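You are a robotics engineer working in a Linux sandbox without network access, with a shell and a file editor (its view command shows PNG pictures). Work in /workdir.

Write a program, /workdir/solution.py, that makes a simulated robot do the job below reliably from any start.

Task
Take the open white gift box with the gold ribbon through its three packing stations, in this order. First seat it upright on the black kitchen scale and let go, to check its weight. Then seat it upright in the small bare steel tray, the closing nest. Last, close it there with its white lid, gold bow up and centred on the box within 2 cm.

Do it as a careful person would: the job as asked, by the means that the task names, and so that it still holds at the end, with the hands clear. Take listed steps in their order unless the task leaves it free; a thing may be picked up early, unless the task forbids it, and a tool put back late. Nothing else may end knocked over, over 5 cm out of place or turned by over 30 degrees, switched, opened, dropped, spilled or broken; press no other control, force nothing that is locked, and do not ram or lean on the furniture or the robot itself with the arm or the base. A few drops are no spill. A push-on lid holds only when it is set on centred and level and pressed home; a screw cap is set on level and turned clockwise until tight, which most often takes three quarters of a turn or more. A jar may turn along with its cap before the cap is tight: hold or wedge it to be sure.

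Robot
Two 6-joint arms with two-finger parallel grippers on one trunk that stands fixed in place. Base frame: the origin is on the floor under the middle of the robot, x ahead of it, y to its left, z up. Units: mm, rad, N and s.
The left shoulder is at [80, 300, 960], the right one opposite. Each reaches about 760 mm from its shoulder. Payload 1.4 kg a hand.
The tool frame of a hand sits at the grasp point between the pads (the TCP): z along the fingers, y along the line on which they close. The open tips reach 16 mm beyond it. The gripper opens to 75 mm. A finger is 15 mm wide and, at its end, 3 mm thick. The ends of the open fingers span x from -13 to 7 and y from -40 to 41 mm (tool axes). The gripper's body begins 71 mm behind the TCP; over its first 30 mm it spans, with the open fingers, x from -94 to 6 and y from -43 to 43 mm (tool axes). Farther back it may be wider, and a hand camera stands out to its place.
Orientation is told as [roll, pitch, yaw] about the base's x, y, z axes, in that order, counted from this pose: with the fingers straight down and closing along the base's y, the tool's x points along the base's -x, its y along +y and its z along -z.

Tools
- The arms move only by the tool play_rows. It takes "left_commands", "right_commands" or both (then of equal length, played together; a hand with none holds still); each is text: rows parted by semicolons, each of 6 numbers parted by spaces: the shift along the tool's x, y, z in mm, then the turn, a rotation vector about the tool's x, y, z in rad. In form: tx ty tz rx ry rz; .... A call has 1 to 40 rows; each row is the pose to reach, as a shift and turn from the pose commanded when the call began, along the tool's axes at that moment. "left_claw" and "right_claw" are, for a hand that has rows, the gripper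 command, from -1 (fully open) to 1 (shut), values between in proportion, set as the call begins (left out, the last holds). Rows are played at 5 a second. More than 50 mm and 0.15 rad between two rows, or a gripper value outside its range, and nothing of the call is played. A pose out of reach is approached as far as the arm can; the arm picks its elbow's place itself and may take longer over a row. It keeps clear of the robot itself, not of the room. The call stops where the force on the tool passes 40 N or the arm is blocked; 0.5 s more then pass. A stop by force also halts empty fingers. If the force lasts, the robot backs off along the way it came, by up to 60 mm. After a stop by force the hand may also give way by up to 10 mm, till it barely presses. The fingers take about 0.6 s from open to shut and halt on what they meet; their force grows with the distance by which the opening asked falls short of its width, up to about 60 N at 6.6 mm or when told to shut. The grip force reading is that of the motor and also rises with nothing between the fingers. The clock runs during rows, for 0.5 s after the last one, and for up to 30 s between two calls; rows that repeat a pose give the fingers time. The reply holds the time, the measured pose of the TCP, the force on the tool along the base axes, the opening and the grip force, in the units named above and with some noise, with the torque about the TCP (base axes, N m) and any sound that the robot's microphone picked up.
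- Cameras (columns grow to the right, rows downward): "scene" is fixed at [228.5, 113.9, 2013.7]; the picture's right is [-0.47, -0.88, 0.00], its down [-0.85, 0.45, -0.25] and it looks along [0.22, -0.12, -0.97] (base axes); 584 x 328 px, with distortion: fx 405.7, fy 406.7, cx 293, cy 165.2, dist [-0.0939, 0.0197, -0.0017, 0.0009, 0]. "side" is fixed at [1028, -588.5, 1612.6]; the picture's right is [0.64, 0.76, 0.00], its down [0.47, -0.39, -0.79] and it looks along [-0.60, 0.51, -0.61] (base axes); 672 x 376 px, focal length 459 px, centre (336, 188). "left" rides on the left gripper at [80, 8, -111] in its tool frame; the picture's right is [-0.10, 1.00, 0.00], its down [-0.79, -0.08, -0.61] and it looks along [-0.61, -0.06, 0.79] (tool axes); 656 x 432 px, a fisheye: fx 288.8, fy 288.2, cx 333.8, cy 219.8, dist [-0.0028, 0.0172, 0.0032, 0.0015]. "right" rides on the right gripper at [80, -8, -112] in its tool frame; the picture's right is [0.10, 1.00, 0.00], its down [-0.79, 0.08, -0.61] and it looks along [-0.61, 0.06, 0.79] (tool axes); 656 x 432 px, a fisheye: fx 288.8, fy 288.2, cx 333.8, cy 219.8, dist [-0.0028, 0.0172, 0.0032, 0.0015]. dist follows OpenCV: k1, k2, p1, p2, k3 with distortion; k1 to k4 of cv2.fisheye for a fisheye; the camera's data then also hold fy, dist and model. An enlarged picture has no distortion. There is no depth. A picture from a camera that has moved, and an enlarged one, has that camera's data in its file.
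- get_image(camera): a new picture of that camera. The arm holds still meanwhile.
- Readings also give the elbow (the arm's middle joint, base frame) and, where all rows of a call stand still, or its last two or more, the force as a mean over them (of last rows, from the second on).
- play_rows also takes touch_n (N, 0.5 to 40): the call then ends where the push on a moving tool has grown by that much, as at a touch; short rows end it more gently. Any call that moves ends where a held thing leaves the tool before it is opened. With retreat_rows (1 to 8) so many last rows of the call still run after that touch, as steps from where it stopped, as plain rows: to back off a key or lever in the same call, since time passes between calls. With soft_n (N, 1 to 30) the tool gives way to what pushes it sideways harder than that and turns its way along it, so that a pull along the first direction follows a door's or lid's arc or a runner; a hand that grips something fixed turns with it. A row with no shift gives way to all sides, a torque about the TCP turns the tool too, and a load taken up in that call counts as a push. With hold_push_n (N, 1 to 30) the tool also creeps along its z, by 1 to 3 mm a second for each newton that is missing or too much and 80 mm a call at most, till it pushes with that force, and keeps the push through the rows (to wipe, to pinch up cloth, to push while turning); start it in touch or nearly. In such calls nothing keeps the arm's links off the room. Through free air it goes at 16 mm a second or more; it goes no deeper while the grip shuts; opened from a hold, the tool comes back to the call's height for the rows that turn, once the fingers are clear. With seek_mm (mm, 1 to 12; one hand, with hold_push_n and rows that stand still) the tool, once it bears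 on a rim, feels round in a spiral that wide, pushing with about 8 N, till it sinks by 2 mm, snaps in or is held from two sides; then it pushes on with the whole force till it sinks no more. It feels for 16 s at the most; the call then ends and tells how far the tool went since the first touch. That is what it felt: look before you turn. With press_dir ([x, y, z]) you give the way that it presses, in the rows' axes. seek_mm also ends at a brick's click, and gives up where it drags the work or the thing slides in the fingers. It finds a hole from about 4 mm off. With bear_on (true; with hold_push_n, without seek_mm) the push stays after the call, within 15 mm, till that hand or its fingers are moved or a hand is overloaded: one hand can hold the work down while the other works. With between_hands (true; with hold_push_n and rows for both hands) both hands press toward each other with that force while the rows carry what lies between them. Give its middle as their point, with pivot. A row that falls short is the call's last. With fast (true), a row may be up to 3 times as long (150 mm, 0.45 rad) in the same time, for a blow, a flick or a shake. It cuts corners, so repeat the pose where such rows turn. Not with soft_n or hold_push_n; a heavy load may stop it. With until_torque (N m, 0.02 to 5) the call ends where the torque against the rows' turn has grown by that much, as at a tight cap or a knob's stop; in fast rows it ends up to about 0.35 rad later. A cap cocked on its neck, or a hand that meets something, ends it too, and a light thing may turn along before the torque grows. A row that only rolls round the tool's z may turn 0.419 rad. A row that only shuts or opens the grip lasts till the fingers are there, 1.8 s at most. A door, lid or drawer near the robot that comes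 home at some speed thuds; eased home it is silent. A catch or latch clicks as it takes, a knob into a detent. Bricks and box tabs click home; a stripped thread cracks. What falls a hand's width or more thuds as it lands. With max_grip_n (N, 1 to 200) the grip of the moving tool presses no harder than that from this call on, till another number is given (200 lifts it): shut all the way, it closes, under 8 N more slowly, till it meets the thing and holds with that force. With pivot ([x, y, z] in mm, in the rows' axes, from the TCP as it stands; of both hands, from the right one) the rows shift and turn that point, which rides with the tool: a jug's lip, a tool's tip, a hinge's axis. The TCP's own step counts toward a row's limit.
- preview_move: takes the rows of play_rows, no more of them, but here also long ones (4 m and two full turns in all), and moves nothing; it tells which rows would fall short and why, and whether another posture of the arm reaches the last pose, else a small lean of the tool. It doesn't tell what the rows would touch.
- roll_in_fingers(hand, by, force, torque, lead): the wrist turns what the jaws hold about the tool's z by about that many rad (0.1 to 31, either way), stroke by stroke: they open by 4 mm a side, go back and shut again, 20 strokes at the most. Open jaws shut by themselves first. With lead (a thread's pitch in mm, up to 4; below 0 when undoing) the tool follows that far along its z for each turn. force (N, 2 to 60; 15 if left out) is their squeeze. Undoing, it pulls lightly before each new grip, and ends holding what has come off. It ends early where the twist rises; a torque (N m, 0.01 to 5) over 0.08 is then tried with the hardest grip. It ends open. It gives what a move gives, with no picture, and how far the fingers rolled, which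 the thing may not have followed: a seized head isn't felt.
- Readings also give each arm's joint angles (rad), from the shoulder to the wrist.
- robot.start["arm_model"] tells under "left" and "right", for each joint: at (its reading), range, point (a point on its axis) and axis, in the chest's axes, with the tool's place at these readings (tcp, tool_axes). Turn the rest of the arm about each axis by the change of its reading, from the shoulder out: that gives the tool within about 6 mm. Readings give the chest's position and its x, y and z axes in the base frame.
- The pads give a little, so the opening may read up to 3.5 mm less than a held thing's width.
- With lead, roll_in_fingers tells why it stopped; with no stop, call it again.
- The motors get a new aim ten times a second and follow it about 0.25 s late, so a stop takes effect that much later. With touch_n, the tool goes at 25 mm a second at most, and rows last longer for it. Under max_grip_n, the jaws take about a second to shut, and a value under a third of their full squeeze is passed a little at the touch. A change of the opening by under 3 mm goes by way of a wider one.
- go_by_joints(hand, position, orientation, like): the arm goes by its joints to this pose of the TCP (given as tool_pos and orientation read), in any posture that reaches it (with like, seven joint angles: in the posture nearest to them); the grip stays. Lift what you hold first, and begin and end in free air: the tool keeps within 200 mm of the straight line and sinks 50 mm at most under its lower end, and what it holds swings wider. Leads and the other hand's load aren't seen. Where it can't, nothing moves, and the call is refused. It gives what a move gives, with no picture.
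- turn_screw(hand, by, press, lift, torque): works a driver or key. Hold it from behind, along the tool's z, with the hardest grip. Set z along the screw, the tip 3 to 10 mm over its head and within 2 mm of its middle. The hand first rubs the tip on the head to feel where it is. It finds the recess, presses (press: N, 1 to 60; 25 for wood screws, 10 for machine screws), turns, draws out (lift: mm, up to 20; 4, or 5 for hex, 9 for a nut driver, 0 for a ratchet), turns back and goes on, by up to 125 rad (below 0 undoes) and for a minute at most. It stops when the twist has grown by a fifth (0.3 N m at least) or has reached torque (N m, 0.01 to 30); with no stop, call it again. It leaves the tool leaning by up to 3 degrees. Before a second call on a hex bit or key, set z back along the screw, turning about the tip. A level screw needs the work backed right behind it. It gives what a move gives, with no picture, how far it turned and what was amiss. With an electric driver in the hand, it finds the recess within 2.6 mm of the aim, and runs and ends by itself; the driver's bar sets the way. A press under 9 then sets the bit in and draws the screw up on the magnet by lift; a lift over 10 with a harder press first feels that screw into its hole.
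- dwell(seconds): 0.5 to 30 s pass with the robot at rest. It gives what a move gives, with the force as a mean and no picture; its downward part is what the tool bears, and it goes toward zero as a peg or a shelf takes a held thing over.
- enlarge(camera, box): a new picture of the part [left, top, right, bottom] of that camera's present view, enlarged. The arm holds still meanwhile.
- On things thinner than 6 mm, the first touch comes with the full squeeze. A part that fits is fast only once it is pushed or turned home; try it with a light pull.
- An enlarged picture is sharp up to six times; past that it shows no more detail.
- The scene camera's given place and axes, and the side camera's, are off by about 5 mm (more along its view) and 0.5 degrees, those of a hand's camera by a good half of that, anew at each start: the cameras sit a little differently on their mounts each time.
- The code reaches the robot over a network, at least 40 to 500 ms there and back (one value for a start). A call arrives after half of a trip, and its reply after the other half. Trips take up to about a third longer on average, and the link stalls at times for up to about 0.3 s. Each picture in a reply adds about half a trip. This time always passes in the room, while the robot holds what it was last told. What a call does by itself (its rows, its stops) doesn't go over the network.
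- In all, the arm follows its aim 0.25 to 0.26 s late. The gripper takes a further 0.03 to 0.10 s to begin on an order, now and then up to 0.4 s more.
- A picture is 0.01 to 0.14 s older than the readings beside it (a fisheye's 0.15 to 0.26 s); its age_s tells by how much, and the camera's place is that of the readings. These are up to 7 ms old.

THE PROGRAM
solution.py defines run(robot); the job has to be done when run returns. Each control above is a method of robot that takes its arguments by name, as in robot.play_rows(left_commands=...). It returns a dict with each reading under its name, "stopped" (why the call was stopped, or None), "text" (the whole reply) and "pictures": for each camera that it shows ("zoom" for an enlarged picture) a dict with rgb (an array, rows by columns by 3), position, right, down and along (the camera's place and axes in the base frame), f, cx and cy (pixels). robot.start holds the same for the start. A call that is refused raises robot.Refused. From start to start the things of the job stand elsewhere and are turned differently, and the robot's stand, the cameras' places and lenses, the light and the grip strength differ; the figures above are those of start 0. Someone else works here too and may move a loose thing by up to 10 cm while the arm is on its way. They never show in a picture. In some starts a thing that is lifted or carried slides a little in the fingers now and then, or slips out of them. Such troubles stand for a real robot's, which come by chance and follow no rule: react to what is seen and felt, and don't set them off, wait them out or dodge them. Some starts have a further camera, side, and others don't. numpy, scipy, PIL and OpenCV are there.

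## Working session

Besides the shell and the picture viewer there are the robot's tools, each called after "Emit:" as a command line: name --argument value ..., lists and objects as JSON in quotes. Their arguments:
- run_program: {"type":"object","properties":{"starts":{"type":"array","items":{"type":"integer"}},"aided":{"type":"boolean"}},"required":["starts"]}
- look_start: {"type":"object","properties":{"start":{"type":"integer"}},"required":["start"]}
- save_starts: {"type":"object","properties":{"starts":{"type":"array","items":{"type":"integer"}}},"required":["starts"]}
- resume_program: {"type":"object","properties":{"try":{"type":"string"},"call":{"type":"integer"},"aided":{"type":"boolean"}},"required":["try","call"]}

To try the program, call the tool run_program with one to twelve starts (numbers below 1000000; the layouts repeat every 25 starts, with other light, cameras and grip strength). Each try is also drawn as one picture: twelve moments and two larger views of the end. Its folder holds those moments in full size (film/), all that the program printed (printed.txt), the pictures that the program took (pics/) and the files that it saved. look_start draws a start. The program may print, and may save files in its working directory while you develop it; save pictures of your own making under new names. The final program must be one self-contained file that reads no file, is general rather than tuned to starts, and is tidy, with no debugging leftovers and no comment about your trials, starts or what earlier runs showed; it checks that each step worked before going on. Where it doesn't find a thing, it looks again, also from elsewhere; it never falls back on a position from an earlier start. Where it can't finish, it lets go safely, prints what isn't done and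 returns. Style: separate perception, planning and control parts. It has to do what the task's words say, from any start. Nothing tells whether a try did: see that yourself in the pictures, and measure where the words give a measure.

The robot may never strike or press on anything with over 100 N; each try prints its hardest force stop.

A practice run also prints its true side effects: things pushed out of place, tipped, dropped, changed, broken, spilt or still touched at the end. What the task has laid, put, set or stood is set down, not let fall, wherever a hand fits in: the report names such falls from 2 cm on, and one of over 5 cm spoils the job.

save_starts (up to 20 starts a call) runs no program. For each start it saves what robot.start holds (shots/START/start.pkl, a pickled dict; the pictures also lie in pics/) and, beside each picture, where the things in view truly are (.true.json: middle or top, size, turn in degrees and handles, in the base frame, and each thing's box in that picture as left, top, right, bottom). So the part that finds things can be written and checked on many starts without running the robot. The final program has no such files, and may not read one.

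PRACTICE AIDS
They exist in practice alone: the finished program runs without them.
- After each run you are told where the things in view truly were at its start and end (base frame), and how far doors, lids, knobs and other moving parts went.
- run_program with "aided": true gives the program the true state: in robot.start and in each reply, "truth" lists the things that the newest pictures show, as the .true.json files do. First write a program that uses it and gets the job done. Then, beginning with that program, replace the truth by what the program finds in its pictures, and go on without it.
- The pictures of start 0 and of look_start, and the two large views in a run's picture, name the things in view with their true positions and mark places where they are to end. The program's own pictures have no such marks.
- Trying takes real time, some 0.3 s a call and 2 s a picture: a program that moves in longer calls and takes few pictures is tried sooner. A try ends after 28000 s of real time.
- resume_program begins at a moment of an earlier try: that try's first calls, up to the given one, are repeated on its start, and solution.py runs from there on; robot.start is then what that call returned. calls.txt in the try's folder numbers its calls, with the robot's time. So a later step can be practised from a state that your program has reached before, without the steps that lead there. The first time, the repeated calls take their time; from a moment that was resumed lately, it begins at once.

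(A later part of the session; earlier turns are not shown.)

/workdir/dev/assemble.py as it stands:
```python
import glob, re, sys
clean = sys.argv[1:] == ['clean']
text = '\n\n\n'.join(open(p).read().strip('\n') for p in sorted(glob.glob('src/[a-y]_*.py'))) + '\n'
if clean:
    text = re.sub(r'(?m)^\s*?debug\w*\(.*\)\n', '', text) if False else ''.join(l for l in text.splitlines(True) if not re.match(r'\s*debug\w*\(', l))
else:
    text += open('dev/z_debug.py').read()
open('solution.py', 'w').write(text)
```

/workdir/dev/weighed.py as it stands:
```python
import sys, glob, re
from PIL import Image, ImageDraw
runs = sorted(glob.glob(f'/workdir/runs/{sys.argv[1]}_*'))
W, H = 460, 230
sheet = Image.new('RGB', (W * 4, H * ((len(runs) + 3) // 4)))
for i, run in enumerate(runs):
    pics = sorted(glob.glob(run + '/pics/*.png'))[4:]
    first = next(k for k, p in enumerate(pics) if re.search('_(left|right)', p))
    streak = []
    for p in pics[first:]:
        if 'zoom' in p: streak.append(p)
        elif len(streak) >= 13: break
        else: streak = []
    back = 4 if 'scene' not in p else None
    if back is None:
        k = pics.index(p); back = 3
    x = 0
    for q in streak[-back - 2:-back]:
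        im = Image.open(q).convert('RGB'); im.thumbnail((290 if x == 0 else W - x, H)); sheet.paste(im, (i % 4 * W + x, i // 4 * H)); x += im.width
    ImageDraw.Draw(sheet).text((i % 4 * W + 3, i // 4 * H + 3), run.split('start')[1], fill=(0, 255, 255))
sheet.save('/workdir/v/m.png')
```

Emit:
run_program --starts '[300,301,302,303,304,305,306,307,308,309,310,311]'

```text
start 300: the program ran to its end; ended at 189 s after 146 calls; force stops 0; side effects: none; picture: runs/037_start300/film.png
truly, at the start (base frame, mm): gift box middle [603.0, 342.0, 958.0], turned 44.0 degrees; kitchen scale pan top [528.0, 150.0, 928.0], turned -90.0 degrees; drip tray top [497.0, -140.0, 912.0], turned -176.0 degrees; box lid middle [489.0, -341.0, 936.0], turned -155.0 degrees; kitchen scale tare button middle [424.0, 95.0, 929.0], slid to -0.0 (shut 0.0, open 2.0); kitchen scale middle [510.0, 150.0, 919.0], turned -90.0 degrees; label drawer middle [537.0, 180.0, 829.0], slid to 0.0 (shut 0.0, open 300.0); tool drawer middle [537.0, -580.0, 829.0], slid to 0.0 (shut 0.0, open 300.0); drip tray middle [497.0, -137.0, 915.0], turned -176.0 degrees
truly, at the end (base frame, mm): gift box middle [497.0, -137.0, 962.0], turned -85.0 degrees; kitchen scale pan top [528.0, 150.0, 928.0], turned -90.0 degrees; drip tray top [497.0, -140.0, 912.0], turned -176.0 degrees; box lid middle [498.0, -138.0, 1011.0], turned -175.0 degrees; kitchen scale tare button middle [424.0, 95.0, 929.0], slid to -0.0 (shut 0.0, open 2.0); kitchen scale middle [510.0, 150.0, 919.0], turned -90.0 degrees; drip tray middle [497.0, -137.0, 915.0], turned -176.0 degrees; tool drawer middle [537.0, -580.0, 829.0], slid to 0.0 (shut 0.0, open 300.0)
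truly, parts that move: kitchen scale tare button slides from 0 (shut) to 2 (open) mm: -0 at the start, -0 to -0 on the way, -0 at the end; label drawer slides from 0 (shut) to 300 (open) mm: 0 at the start, 0 to 0 on the way, 0 at the end; tool drawer slides from 0 (shut) to 300 (open) mm: 0 at the start, 0 to 0 on the way, 0 at the end; dial turns from 0 (shut) to 355 (open) degrees: 0 at the start, 0 to 0 on the way, 0 at the end; thermometer key slides from 0 (shut) to 2 (open) mm: -0 at the start, -0 to -0 on the way, -0 at the end

start 301: the program ran to its end; ended at 234 s after 165 calls; force stops 0; side effects: none; picture: runs/037_start301/film.png
truly, at the start (base frame, mm): gift box middle [502.0, 472.0, 958.0], turned 153.0 degrees; kitchen scale pan top [578.0, 200.0, 928.0], turned -90.0 degrees; drip tray top [526.0, -43.0, 912.0], turned 122.0 degrees; box lid middle [504.0, -304.0, 936.0], turned 174.0 degrees; drip tray middle [529.0, -41.0, 915.0], turned 122.0 degrees; tool drawer middle [587.0, -530.0, 829.0], slid to 0.0 (shut 0.0, open 300.0)
truly, at the end (base frame, mm): gift box middle [531.0, -42.0, 962.0], turned 32.0 degrees; kitchen scale pan top [578.0, 200.0, 928.0], turned -90.0 degrees; drip tray top [526.0, -43.0, 912.0], turned 122.0 degrees; box lid middle [532.0, -43.0, 1011.0], turned -149.0 degrees; kitchen scale tare button middle [474.0, 145.0, 929.0], slid to -0.0 (shut 0.0, open 2.0); kitchen scale middle [560.0, 200.0, 919.0], turned -90.0 degrees
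truly, parts that move: tool drawer slides from 0 (shut) to 300 (open) mm: 0 at the start, 0 to 0 on the way, 0 at the end; kitchen scale tare button slides from 0 (shut) to 2 (open) mm: -0 at the start, -0 to -0 on the way, -0 at the end; label drawer slides from 0 (shut) to 300 (open) mm: 0 at the start, 0 to 0 on the way, 0 at the end; thermometer key slides from 0 (shut) to 2 (open) mm: -0 at the start, -0 to -0 on the way, -0 at the end
Trouble: the left hand does not see the box where it was.

start 302: the program ran to its end; ended at 299 s after 217 calls; force stops 0; side effects: none; picture: runs/037_start302/film.png
truly, at the start (base frame, mm): gift box middle [484.0, 426.0, 958.0], turned -66.0 degrees; kitchen scale pan top [528.0, 200.0, 928.0], turned -90.0 degrees; drip tray top [472.0, -39.0, 912.0], turned -10.0 degrees; box lid middle [428.0, -243.0, 936.0], turned -65.0 degrees; tool drawer middle [537.0, -530.0, 829.0], slid to 0.0 (shut 0.0, open 300.0); kitchen scale tare button middle [424.0, 145.0, 929.0], slid to -0.0 (shut 0.0, open 2.0)
truly, at the end (base frame, mm): gift box middle [472.0, -41.0, 962.0], turned -100.0 degrees; kitchen scale pan top [528.0, 200.0, 928.0], turned -90.0 degrees; drip tray top [472.0, -39.0, 912.0], turned -10.0 degrees; box lid middle [473.0, -41.0, 1011.0], turned -10.0 degrees; kitchen scale tare button middle [424.0, 145.0, 929.0], slid to -0.0 (shut 0.0, open 2.0); kitchen scale middle [510.0, 200.0, 919.0], turned -90.0 degrees; tool drawer middle [537.0, -530.0, 829.0], slid to 0.0 (shut 0.0, open 300.0); label drawer middle [537.0, 230.0, 829.0], slid to 0.0 (shut 0.0, open 300.0)
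truly, parts that move: tool drawer slides from 0 (shut) to 300 (open) mm: 0 at the start, 0 to 0 on the way, 0 at the end; kitchen scale tare button slides from 0 (shut) to 2 (open) mm: -0 at the start, -0 to -0 on the way, -0 at the end; label drawer slides from 0 (shut) to 300 (open) mm: 0 at the start, 0 to 0 on the way, 0 at the end; thermometer key slides from 0 (shut) to 2 (open) mm: -0 at the start, -0 to -0 on the way, -0 at the end
Trouble: the box has been moved.
Trouble: with this grip the goal of the lid is out of reach.
Trouble: with this grip the goal of the lid is out of reach.

start 303: the program ran to its end; ended at 217 s after 172 calls; force stops 0; side effects: none; picture: runs/037_start303/film.png
truly, at the start (base frame, mm): gift box middle [591.0, 359.0, 958.0], turned 148.0 degrees; kitchen scale pan top [578.0, 150.0, 928.0], turned -90.0 degrees; drip tray top [486.0, -52.0, 912.0], turned 175.0 degrees; box lid middle [493.0, -267.0, 936.0], turned -143.0 degrees; kitchen scale tare button middle [474.0, 95.0, 929.0], slid to -0.0 (shut 0.0, open 2.0); drip tray middle [486.0, -49.0, 915.0], turned 175.0 degrees; kitchen scale middle [560.0, 150.0, 919.0], turned -90.0 degrees; label drawer middle [587.0, 180.0, 829.0], slid to 0.0 (shut 0.0, open 300.0); tool drawer middle [587.0, -580.0, 829.0], slid to 0.0 (shut 0.0, open 300.0)
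truly, at the end (base frame, mm): gift box middle [490.0, -49.0, 962.0], turned 85.0 degrees; kitchen scale pan top [578.0, 150.0, 928.0], turned -90.0 degrees; drip tray top [486.0, -52.0, 912.0], turned 175.0 degrees; box lid middle [490.0, -50.0, 1011.0], turned 175.0 degrees; kitchen scale tare button middle [474.0, 95.0, 929.0], slid to -0.0 (shut 0.0, open 2.0)
truly, parts that move: kitchen scale tare button slides from 0 (shut) to 2 (open) mm: -0 at the start, -0 to -0 on the way, -0 at the end; label drawer slides from 0 (shut) to 300 (open) mm: 0 at the start, 0 to 0 on the way, 0 at the end; tool drawer slides from 0 (shut) to 300 (open) mm: 0 at the start, 0 to 0 on the way, 0 at the end; thermometer key slides from 0 (shut) to 2 (open) mm: -0 at the start, -0 to -0 on the way, -0 at the end
Trouble: the lid has been moved.

start 304: the program ran to its end; ended at 231 s after 168 calls; force stops 0; side effects: none; picture: runs/037_start304/film.png
truly, at the start (base frame, mm): gift box middle [559.0, 289.0, 958.0], turned -155.0 degrees; kitchen scale pan top [528.0, 100.0, 928.0], turned -90.0 degrees; drip tray top [433.0, -116.0, 912.0], turned 104.0 degrees; box lid middle [466.0, -407.0, 936.0], turned 58.0 degrees; kitchen scale tare button middle [424.0, 45.0, 929.0], slid to -0.0 (shut 0.0, open 2.0); kitchen scale middle [510.0, 100.0, 919.0], turned -90.0 degrees; label drawer middle [537.0, 130.0, 829.0], slid to 0.0 (shut 0.0, open 300.0); tool drawer middle [537.0, -630.0, 829.0], slid to 0.0 (shut 0.0, open 300.0); drip tray middle [436.0, -115.0, 915.0], turned 104.0 degrees; probe thermometer middle [650.0, 610.0, 917.0], turned -90.0 degrees
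truly, at the end (base frame, mm): gift box middle [437.0, -113.0, 962.0], turned 104.0 degrees; kitchen scale pan top [528.0, 100.0, 928.0], turned -90.0 degrees; drip tray top [433.0, -116.0, 912.0], turned 104.0 degrees; box lid middle [438.0, -113.0, 1011.0], turned 14.0 degrees; drip tray middle [436.0, -115.0, 915.0], turned 104.0 degrees; kitchen scale tare button middle [424.0, 45.0, 929.0], slid to -0.0 (shut 0.0, open 2.0); kitchen scale middle [510.0, 100.0, 919.0], turned -90.0 degrees
truly, parts that move: kitchen scale tare button slides from 0 (shut) to 2 (open) mm: -0 at the start, -0 to -0 on the way, -0 at the end; label drawer slides from 0 (shut) to 300 (open) mm: 0 at the start, 0 to 0 on the way, 0 at the end; tool drawer slides from 0 (shut) to 300 (open) mm: 0 at the start, 0 to 0 on the way, 0 at the end; dial turns from 0 (shut) to 355 (open) degrees: 0 at the start, 0 to 0 on the way, 0 at the end; thermometer key slides from 0 (shut) to 2 (open) mm: -0 at the start, -0 to -0 on the way, -0 at the end
Trouble: with this grip the goal of the lid is out of reach.

start 305: the program ran to its end; ended at 216 s after 156 calls; force stops 0; side effects: none; picture: runs/037_start305/film.png
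truly, at the start (base frame, mm): gift box middle [484.0, 390.0, 958.0], turned -123.0 degrees; kitchen scale pan top [528.0, 200.0, 928.0], turned -90.0 degrees; drip tray top [451.0, -36.0, 912.0], turned -4.0 degrees; box lid middle [523.0, -252.0, 936.0], turned 173.0 degrees; tool drawer middle [537.0, -530.0, 829.0], slid to 0.0 (shut 0.0, open 300.0); kitchen scale tare button middle [424.0, 145.0, 929.0], slid to -0.0 (shut 0.0, open 2.0); kitchen scale middle [510.0, 200.0, 919.0], turned -90.0 degrees
truly, at the end (base frame, mm): gift box middle [455.0, -38.0, 962.0], turned -94.0 degrees; kitchen scale pan top [528.0, 200.0, 928.0], turned -90.0 degrees; drip tray top [451.0, -36.0, 912.0], turned -4.0 degrees; box lid middle [455.0, -38.0, 1011.0], turned 176.0 degrees; kitchen scale tare button middle [424.0, 145.0, 929.0], slid to -0.0 (shut 0.0, open 2.0); kitchen scale middle [510.0, 200.0, 919.0], turned -90.0 degrees; tool drawer middle [537.0, -530.0, 829.0], slid to 0.0 (shut 0.0, open 300.0); label drawer middle [537.0, 230.0, 829.0], slid to 0.0 (shut 0.0, open 300.0)
truly, parts that move: tool drawer slides from 0 (shut) to 300 (open) mm: 0 at the start, 0 to 0 on the way, 0 at the end; kitchen scale tare button slides from 0 (shut) to 2 (open) mm: -0 at the start, -0 to -0 on the way, -0 at the end; label drawer slides from 0 (shut) to 300 (open) mm: 0 at the start, 0 to 0 on the way, 0 at the end; thermometer key slides from 0 (shut) to 2 (open) mm: -0 at the start, -0 to -0 on the way, -0 at the end
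Trouble: the left hand does not see the box where it was.

start 306: the program ran to its end; ended at 216 s after 158 calls; force stops 0; side effects: none; picture: runs/037_start306/film.png
truly, at the start (base frame, mm): gift box middle [536.0, 299.0, 958.0], turned 106.0 degrees; kitchen scale pan top [578.0, 100.0, 928.0], turned -90.0 degrees; drip tray top [536.0, -94.0, 912.0], turned -7.0 degrees; box lid middle [526.0, -286.0, 936.0], turned 101.0 degrees; drip tray middle [536.0, -97.0, 915.0], turned -7.0 degrees; kitchen scale tare button middle [474.0, 45.0, 929.0], slid to -0.0 (shut 0.0, open 2.0); kitchen scale middle [560.0, 100.0, 919.0], turned -90.0 degrees; label drawer middle [587.0, 130.0, 829.0], slid to 0.0 (shut 0.0, open 300.0); tool drawer middle [587.0, -630.0, 829.0], slid to 0.0 (shut 0.0, open 300.0)
truly, at the end (base frame, mm): gift box middle [546.0, -98.0, 962.0], turned 84.0 degrees; kitchen scale pan top [578.0, 100.0, 928.0], turned -90.0 degrees; drip tray top [537.0, -94.0, 912.0], turned -7.0 degrees; box lid middle [547.0, -99.0, 1011.0], turned 174.0 degrees
truly, parts that move: kitchen scale tare button slides from 0 (shut) to 2 (open) mm: -0 at the start, -0 to -0 on the way, -0 at the end; label drawer slides from 0 (shut) to 300 (open) mm: 0 at the start, 0 to 0 on the way, 0 at the end; tool drawer slides from 0 (shut) to 300 (open) mm: 0 at the start, 0 to 0 on the way, 0 at the end; thermometer key slides from 0 (shut) to 2 (open) mm: -0 at the start, -0 to -0 on the way, -0 at the end

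start 307: the program ran to its end; ended at 235 s after 170 calls; force stops 0; side effects: none; picture: runs/037_start307/film.png
truly, at the start (base frame, mm): gift box middle [496.0, 390.0, 958.0], turned 152.0 degrees; kitchen scale pan top [578.0, 200.0, 928.0], turned -90.0 degrees; drip tray top [542.0, -49.0, 912.0], turned 175.0 degrees; box lid middle [510.0, -300.0, 936.0], turned -157.0 degrees; drip tray middle [542.0, -46.0, 915.0], turned 175.0 degrees; tool drawer middle [587.0, -530.0, 829.0], slid to 0.0 (shut 0.0, open 300.0); probe thermometer middle [700.0, 710.0, 917.0], turned -90.0 degrees
truly, at the end (base frame, mm): gift box middle [545.0, -45.0, 962.0], turned 176.0 degrees; kitchen scale pan top [578.0, 200.0, 928.0], turned -90.0 degrees; drip tray top [542.0, -49.0, 912.0], turned 176.0 degrees; box lid middle [545.0, -44.0, 1011.0], turned 176.0 degrees; kitchen scale tare button middle [474.0, 145.0, 929.0], slid to -0.0 (shut 0.0, open 2.0); kitchen scale middle [560.0, 200.0, 919.0], turned -90.0 degrees
truly, parts that move: tool drawer slides from 0 (shut) to 300 (open) mm: 0 at the start, 0 to 0 on the way, 0 at the end; kitchen scale tare button slides from 0 (shut) to 2 (open) mm: -0 at the start, -0 to -0 on the way, -0 at the end; label drawer slides from 0 (shut) to 300 (open) mm: 0 at the start, 0 to 0 on the way, 0 at the end; thermometer key slides from 0 (shut) to 2 (open) mm: -0 at the start, -0 to -0 on the way, -0 at the end
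Trouble: the box has been moved.

start 308: the program ran to its end; ended at 226 s after 145 calls; force stops 0; side effects: none; picture: runs/037_start308/film.png
truly, at the start (base frame, mm): gift box middle [642.0, 316.0, 958.0], turned 33.0 degrees; kitchen scale pan top [578.0, 100.0, 928.0], turned -90.0 degrees; drip tray top [533.0, -88.0, 912.0], turned -12.0 degrees; box lid middle [487.0, -399.0, 936.0], turned 19.0 degrees; drip tray middle [532.0, -91.0, 915.0], turned -12.0 degrees; kitchen scale tare button middle [474.0, 45.0, 929.0], slid to -0.0 (shut 0.0, open 2.0); kitchen scale middle [560.0, 100.0, 919.0], turned -90.0 degrees; label drawer middle [587.0, 130.0, 829.0], slid to 0.0 (shut 0.0, open 300.0); thermometer key middle [700.0, 512.0, 924.0], slid to -0.0 (shut 0.0, open 2.0)
truly, at the end (base frame, mm): gift box middle [536.0, -94.0, 962.0], turned -12.0 degrees; kitchen scale pan top [578.0, 100.0, 928.0], turned -90.0 degrees; drip tray top [533.0, -88.0, 912.0], turned -12.0 degrees; box lid middle [536.0, -94.0, 1011.0], turned -12.0 degrees
truly, parts that move: kitchen scale tare button slides from 0 (shut) to 2 (open) mm: -0 at the start, -0 to -0 on the way, -0 at the end; label drawer slides from 0 (shut) to 300 (open) mm: 0 at the start, 0 to 0 on the way, 0 at the end; thermometer key slides from 0 (shut) to 2 (open) mm: -0 at the start, -0 to -0 on the way, -0 at the end; dial turns from 0 (shut) to 355 (open) degrees: 0 at the start, 0 to 0 on the way, 0 at the end; tool drawer slides from 0 (shut) to 300 (open) mm: 0 at the start, 0 to 0 on the way, 0 at the end

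start 309: the program ran to its end; ended at 320 s after 208 calls; force stops 0; side effects: none; picture: runs/037_start309/film.png
truly, at the start (base frame, mm): gift box middle [649.0, 352.0, 958.0], turned -35.0 degrees; kitchen scale pan top [628.0, 150.0, 928.0], turned -90.0 degrees; drip tray top [573.0, -38.0, 912.0], turned -11.0 degrees; box lid middle [521.0, -249.0, 936.0], turned 114.0 degrees; kitchen scale tare button middle [524.0, 95.0, 929.0], slid to -0.0 (shut 0.0, open 2.0); kitchen scale middle [610.0, 150.0, 919.0], turned -90.0 degrees; label drawer middle [637.0, 180.0, 829.0], slid to 0.0 (shut 0.0, open 300.0); drip tray middle [572.0, -41.0, 915.0], turned -11.0 degrees; tool drawer middle [637.0, -580.0, 829.0], slid to 0.0 (shut 0.0, open 300.0)
truly, at the end (base frame, mm): gift box middle [577.0, -41.0, 962.0], turned -101.0 degrees; kitchen scale pan top [628.0, 150.0, 928.0], turned -90.0 degrees; drip tray top [573.0, -38.0, 912.0], turned -11.0 degrees; box lid middle [578.0, -40.0, 1011.0], turned 169.0 degrees
truly, parts that move: kitchen scale tare button slides from 0 (shut) to 2 (open) mm: -0 at the start, -0 to -0 on the way, -0 at the end; label drawer slides from 0 (shut) to 300 (open) mm: 0 at the start, 0 to 0 on the way, 0 at the end; tool drawer slides from 0 (shut) to 300 (open) mm: 0 at the start, 0 to 0 on the way, 0 at the end; thermometer key slides from 0 (shut) to 2 (open) mm: -0 at the start, -0 to -0 on the way, -0 at the end
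Trouble: the left hand does not see the box where it was.
Trouble: with this grip the goal of the lid is out of reach.

start 310: the program ran to its end; ended at 312 s after 185 calls; force stops 0; side effects: none; picture: runs/037_start310/film.png
truly, at the start (base frame, mm): gift box middle [550.0, 389.0, 958.0], turned 174.0 degrees; kitchen scale pan top [578.0, 100.0, 928.0], turned -90.0 degrees; drip tray top [516.0, -95.0, 912.0], turned 169.0 degrees; box lid middle [527.0, -411.0, 936.0], turned 78.0 degrees; drip tray middle [517.0, -92.0, 915.0], turned 169.0 degrees; kitchen scale tare button middle [474.0, 45.0, 929.0], slid to -0.0 (shut 0.0, open 2.0); wick drawer middle [587.0, 820.0, 829.0], slid to 0.0 (shut 0.0, open 300.0); probe thermometer middle [700.0, 610.0, 917.0], turned -90.0 degrees; tool drawer middle [587.0, -630.0, 829.0], slid to 0.0 (shut 0.0, open 300.0)
truly, at the end (base frame, mm): gift box middle [521.0, -92.0, 962.0], turned 169.0 degrees; kitchen scale pan top [578.0, 100.0, 928.0], turned -90.0 degrees; drip tray top [516.0, -95.0, 912.0], turned 169.0 degrees; box lid middle [521.0, -93.0, 1011.0], turned 169.0 degrees
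truly, parts that move: kitchen scale tare button slides from 0 (shut) to 2 (open) mm: -0 at the start, -0 to -0 on the way, -0 at the end; wick drawer slides from 0 (shut) to 300 (open) mm: 0 at the start, 0 to 0 on the way, 0 at the end; tool drawer slides from 0 (shut) to 300 (open) mm: 0 at the start, 0 to 0 on the way, 0 at the end; label drawer slides from 0 (shut) to 300 (open) mm: 0 at the start, 0 to 0 on the way, 0 at the end; right hot plate heat dial turns from 210 (shut) to 0 (open) degrees: 210 at the start, 210 to 210 on the way, 210 at the end; thermometer key slides from 0 (shut) to 2 (open) mm: -0 at the start, -0 to -0 on the way, -0 at the end
Trouble: the left hand does not see the box where it was.
Trouble: the left hand does not see the box where it was.

start 311: the program ran to its end; ended at 338 s after 207 calls; force stops 0; side effects: none; picture: runs/037_start311/film.png
truly, at the start (base frame, mm): gift box middle [565.0, 399.0, 958.0], turned -23.0 degrees; kitchen scale pan top [628.0, 150.0, 928.0], turned -90.0 degrees; drip tray top [587.0, -68.0, 912.0], turned -177.0 degrees; box lid middle [604.0, -253.0, 936.0], turned -52.0 degrees; kitchen scale tare button middle [524.0, 95.0, 929.0], slid to -0.0 (shut 0.0, open 2.0); kitchen scale middle [610.0, 150.0, 919.0], turned -90.0 degrees; label drawer middle [637.0, 180.0, 829.0], slid to 0.0 (shut 0.0, open 300.0); drip tray middle [587.0, -65.0, 915.0], turned -177.0 degrees; tool drawer middle [637.0, -580.0, 829.0], slid to 0.0 (shut 0.0, open 300.0)
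truly, at the end (base frame, mm): gift box middle [576.0, -64.0, 962.0], turned -87.0 degrees; kitchen scale pan top [628.0, 150.0, 928.0], turned -90.0 degrees; drip tray top [587.0, -68.0, 912.0], turned -177.0 degrees; box lid middle [577.0, -65.0, 1011.0], turned 3.0 degrees
truly, parts that move: kitchen scale tare button slides from 0 (shut) to 2 (open) mm: -0 at the start, -0 to -0 on the way, -0 at the end; label drawer slides from 0 (shut) to 300 (open) mm: 0 at the start, 0 to 0 on the way, 0 at the end; tool drawer slides from 0 (shut) to 300 (open) mm: 0 at the start, 0 to 0 on the way, 0 at the end; thermometer key slides from 0 (shut) to 2 (open) mm: -0 at the start, -0 to -0 on the way, -0 at the end
Trouble: the left arm would not reach its goal.
```

```bash
cd /workdir; cat runs/01[89]_*/printed.txt runs/021_*/printed.txt | sort | uniq -c | sort -rn; python3 dev/weighed.py 037
```

```text
      6 Trouble: the left hand does not see the box where it was.
      2 Trouble: the box does not go down onto the tray.
      1 Trouble: the right arm was stopped: stopped in row 13 (right hand): the held thing left the tool; the commanded pose is now the measured one.
      1 Trouble: the box has been moved.
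      1 Trouble: the box does not sit right on the tray.
      1 Trouble: the box does not sit right on the scale.
```

View /workdir/v/m.png

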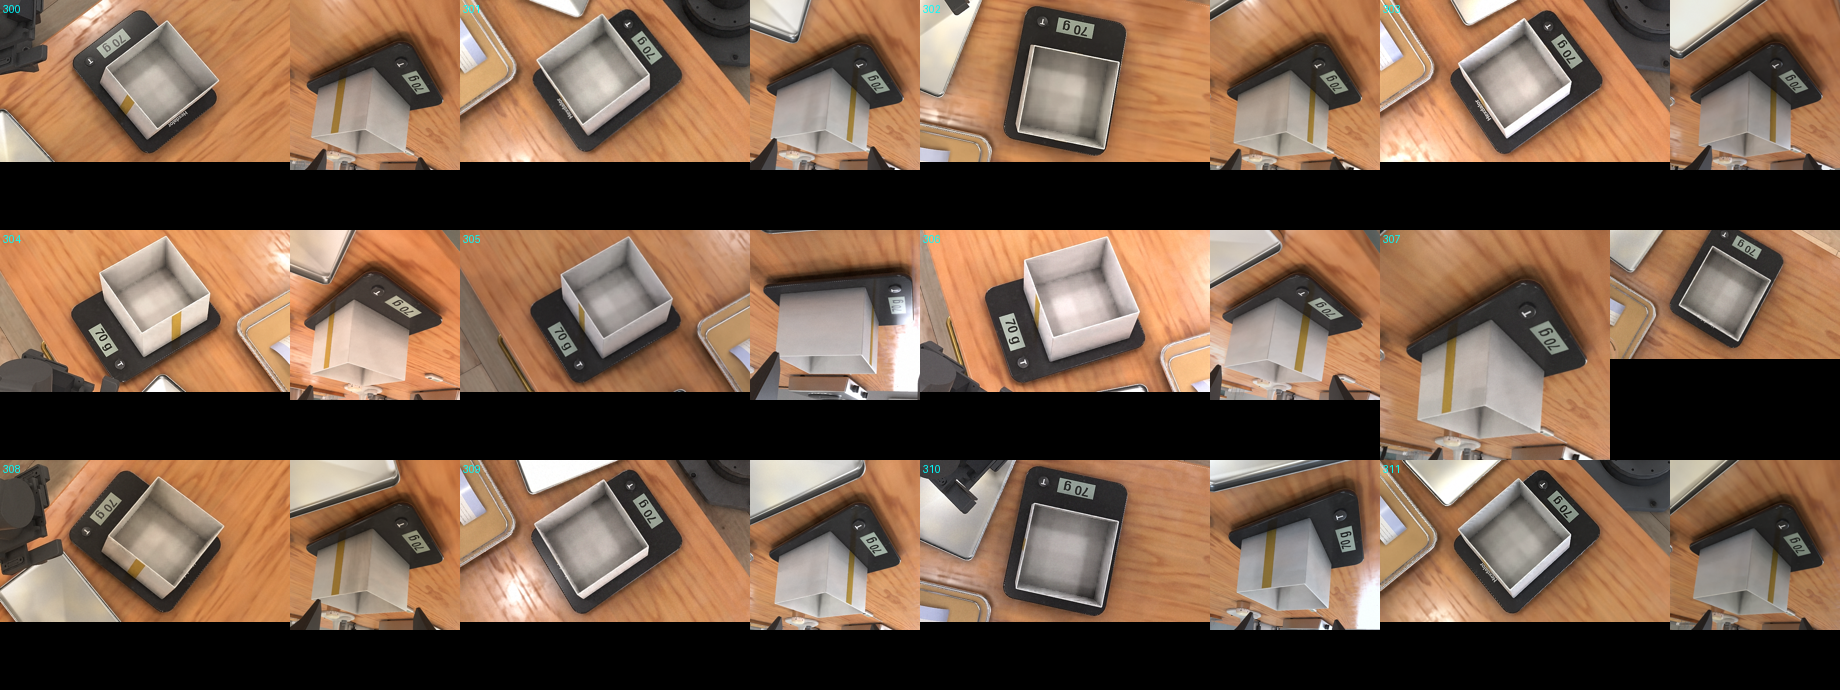

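```bash
cd /workdir; ls; wc -l src/*.py solution.py; cmp solution.py v/solution_037.py && echo same; cat dev/show.sh; cat dev/build.sh
```

```text
__pycache__
dev
pics
runs
shots
solution.py
src
start0
v
    86 src/a_head.py
   329 src/b_percept.py
   104 src/c_find.py
    65 src/d_solids.py
   326 src/e_world.py
   280 src/f_plan.py
   188 src/g_control.py
   424 src/h_job.py
  1795 solution.py
  3597 total
same
show () 
{ 
    grep -v 'confirm .* True' runs/$1/debug.txt | grep -v 'stops so far' | awk -v a=$2 -v b=$3 '{n=substr($1,2)+0; if(n>=a&&n<=b)print}' | sed 's/  */ /g; s/watch //' | cut -c1-200
}
#!/bin/bash
cd /workdir; python3 dev/assemble.py $1
python3 -m py_compile solution.py && wc -l solution.py
```

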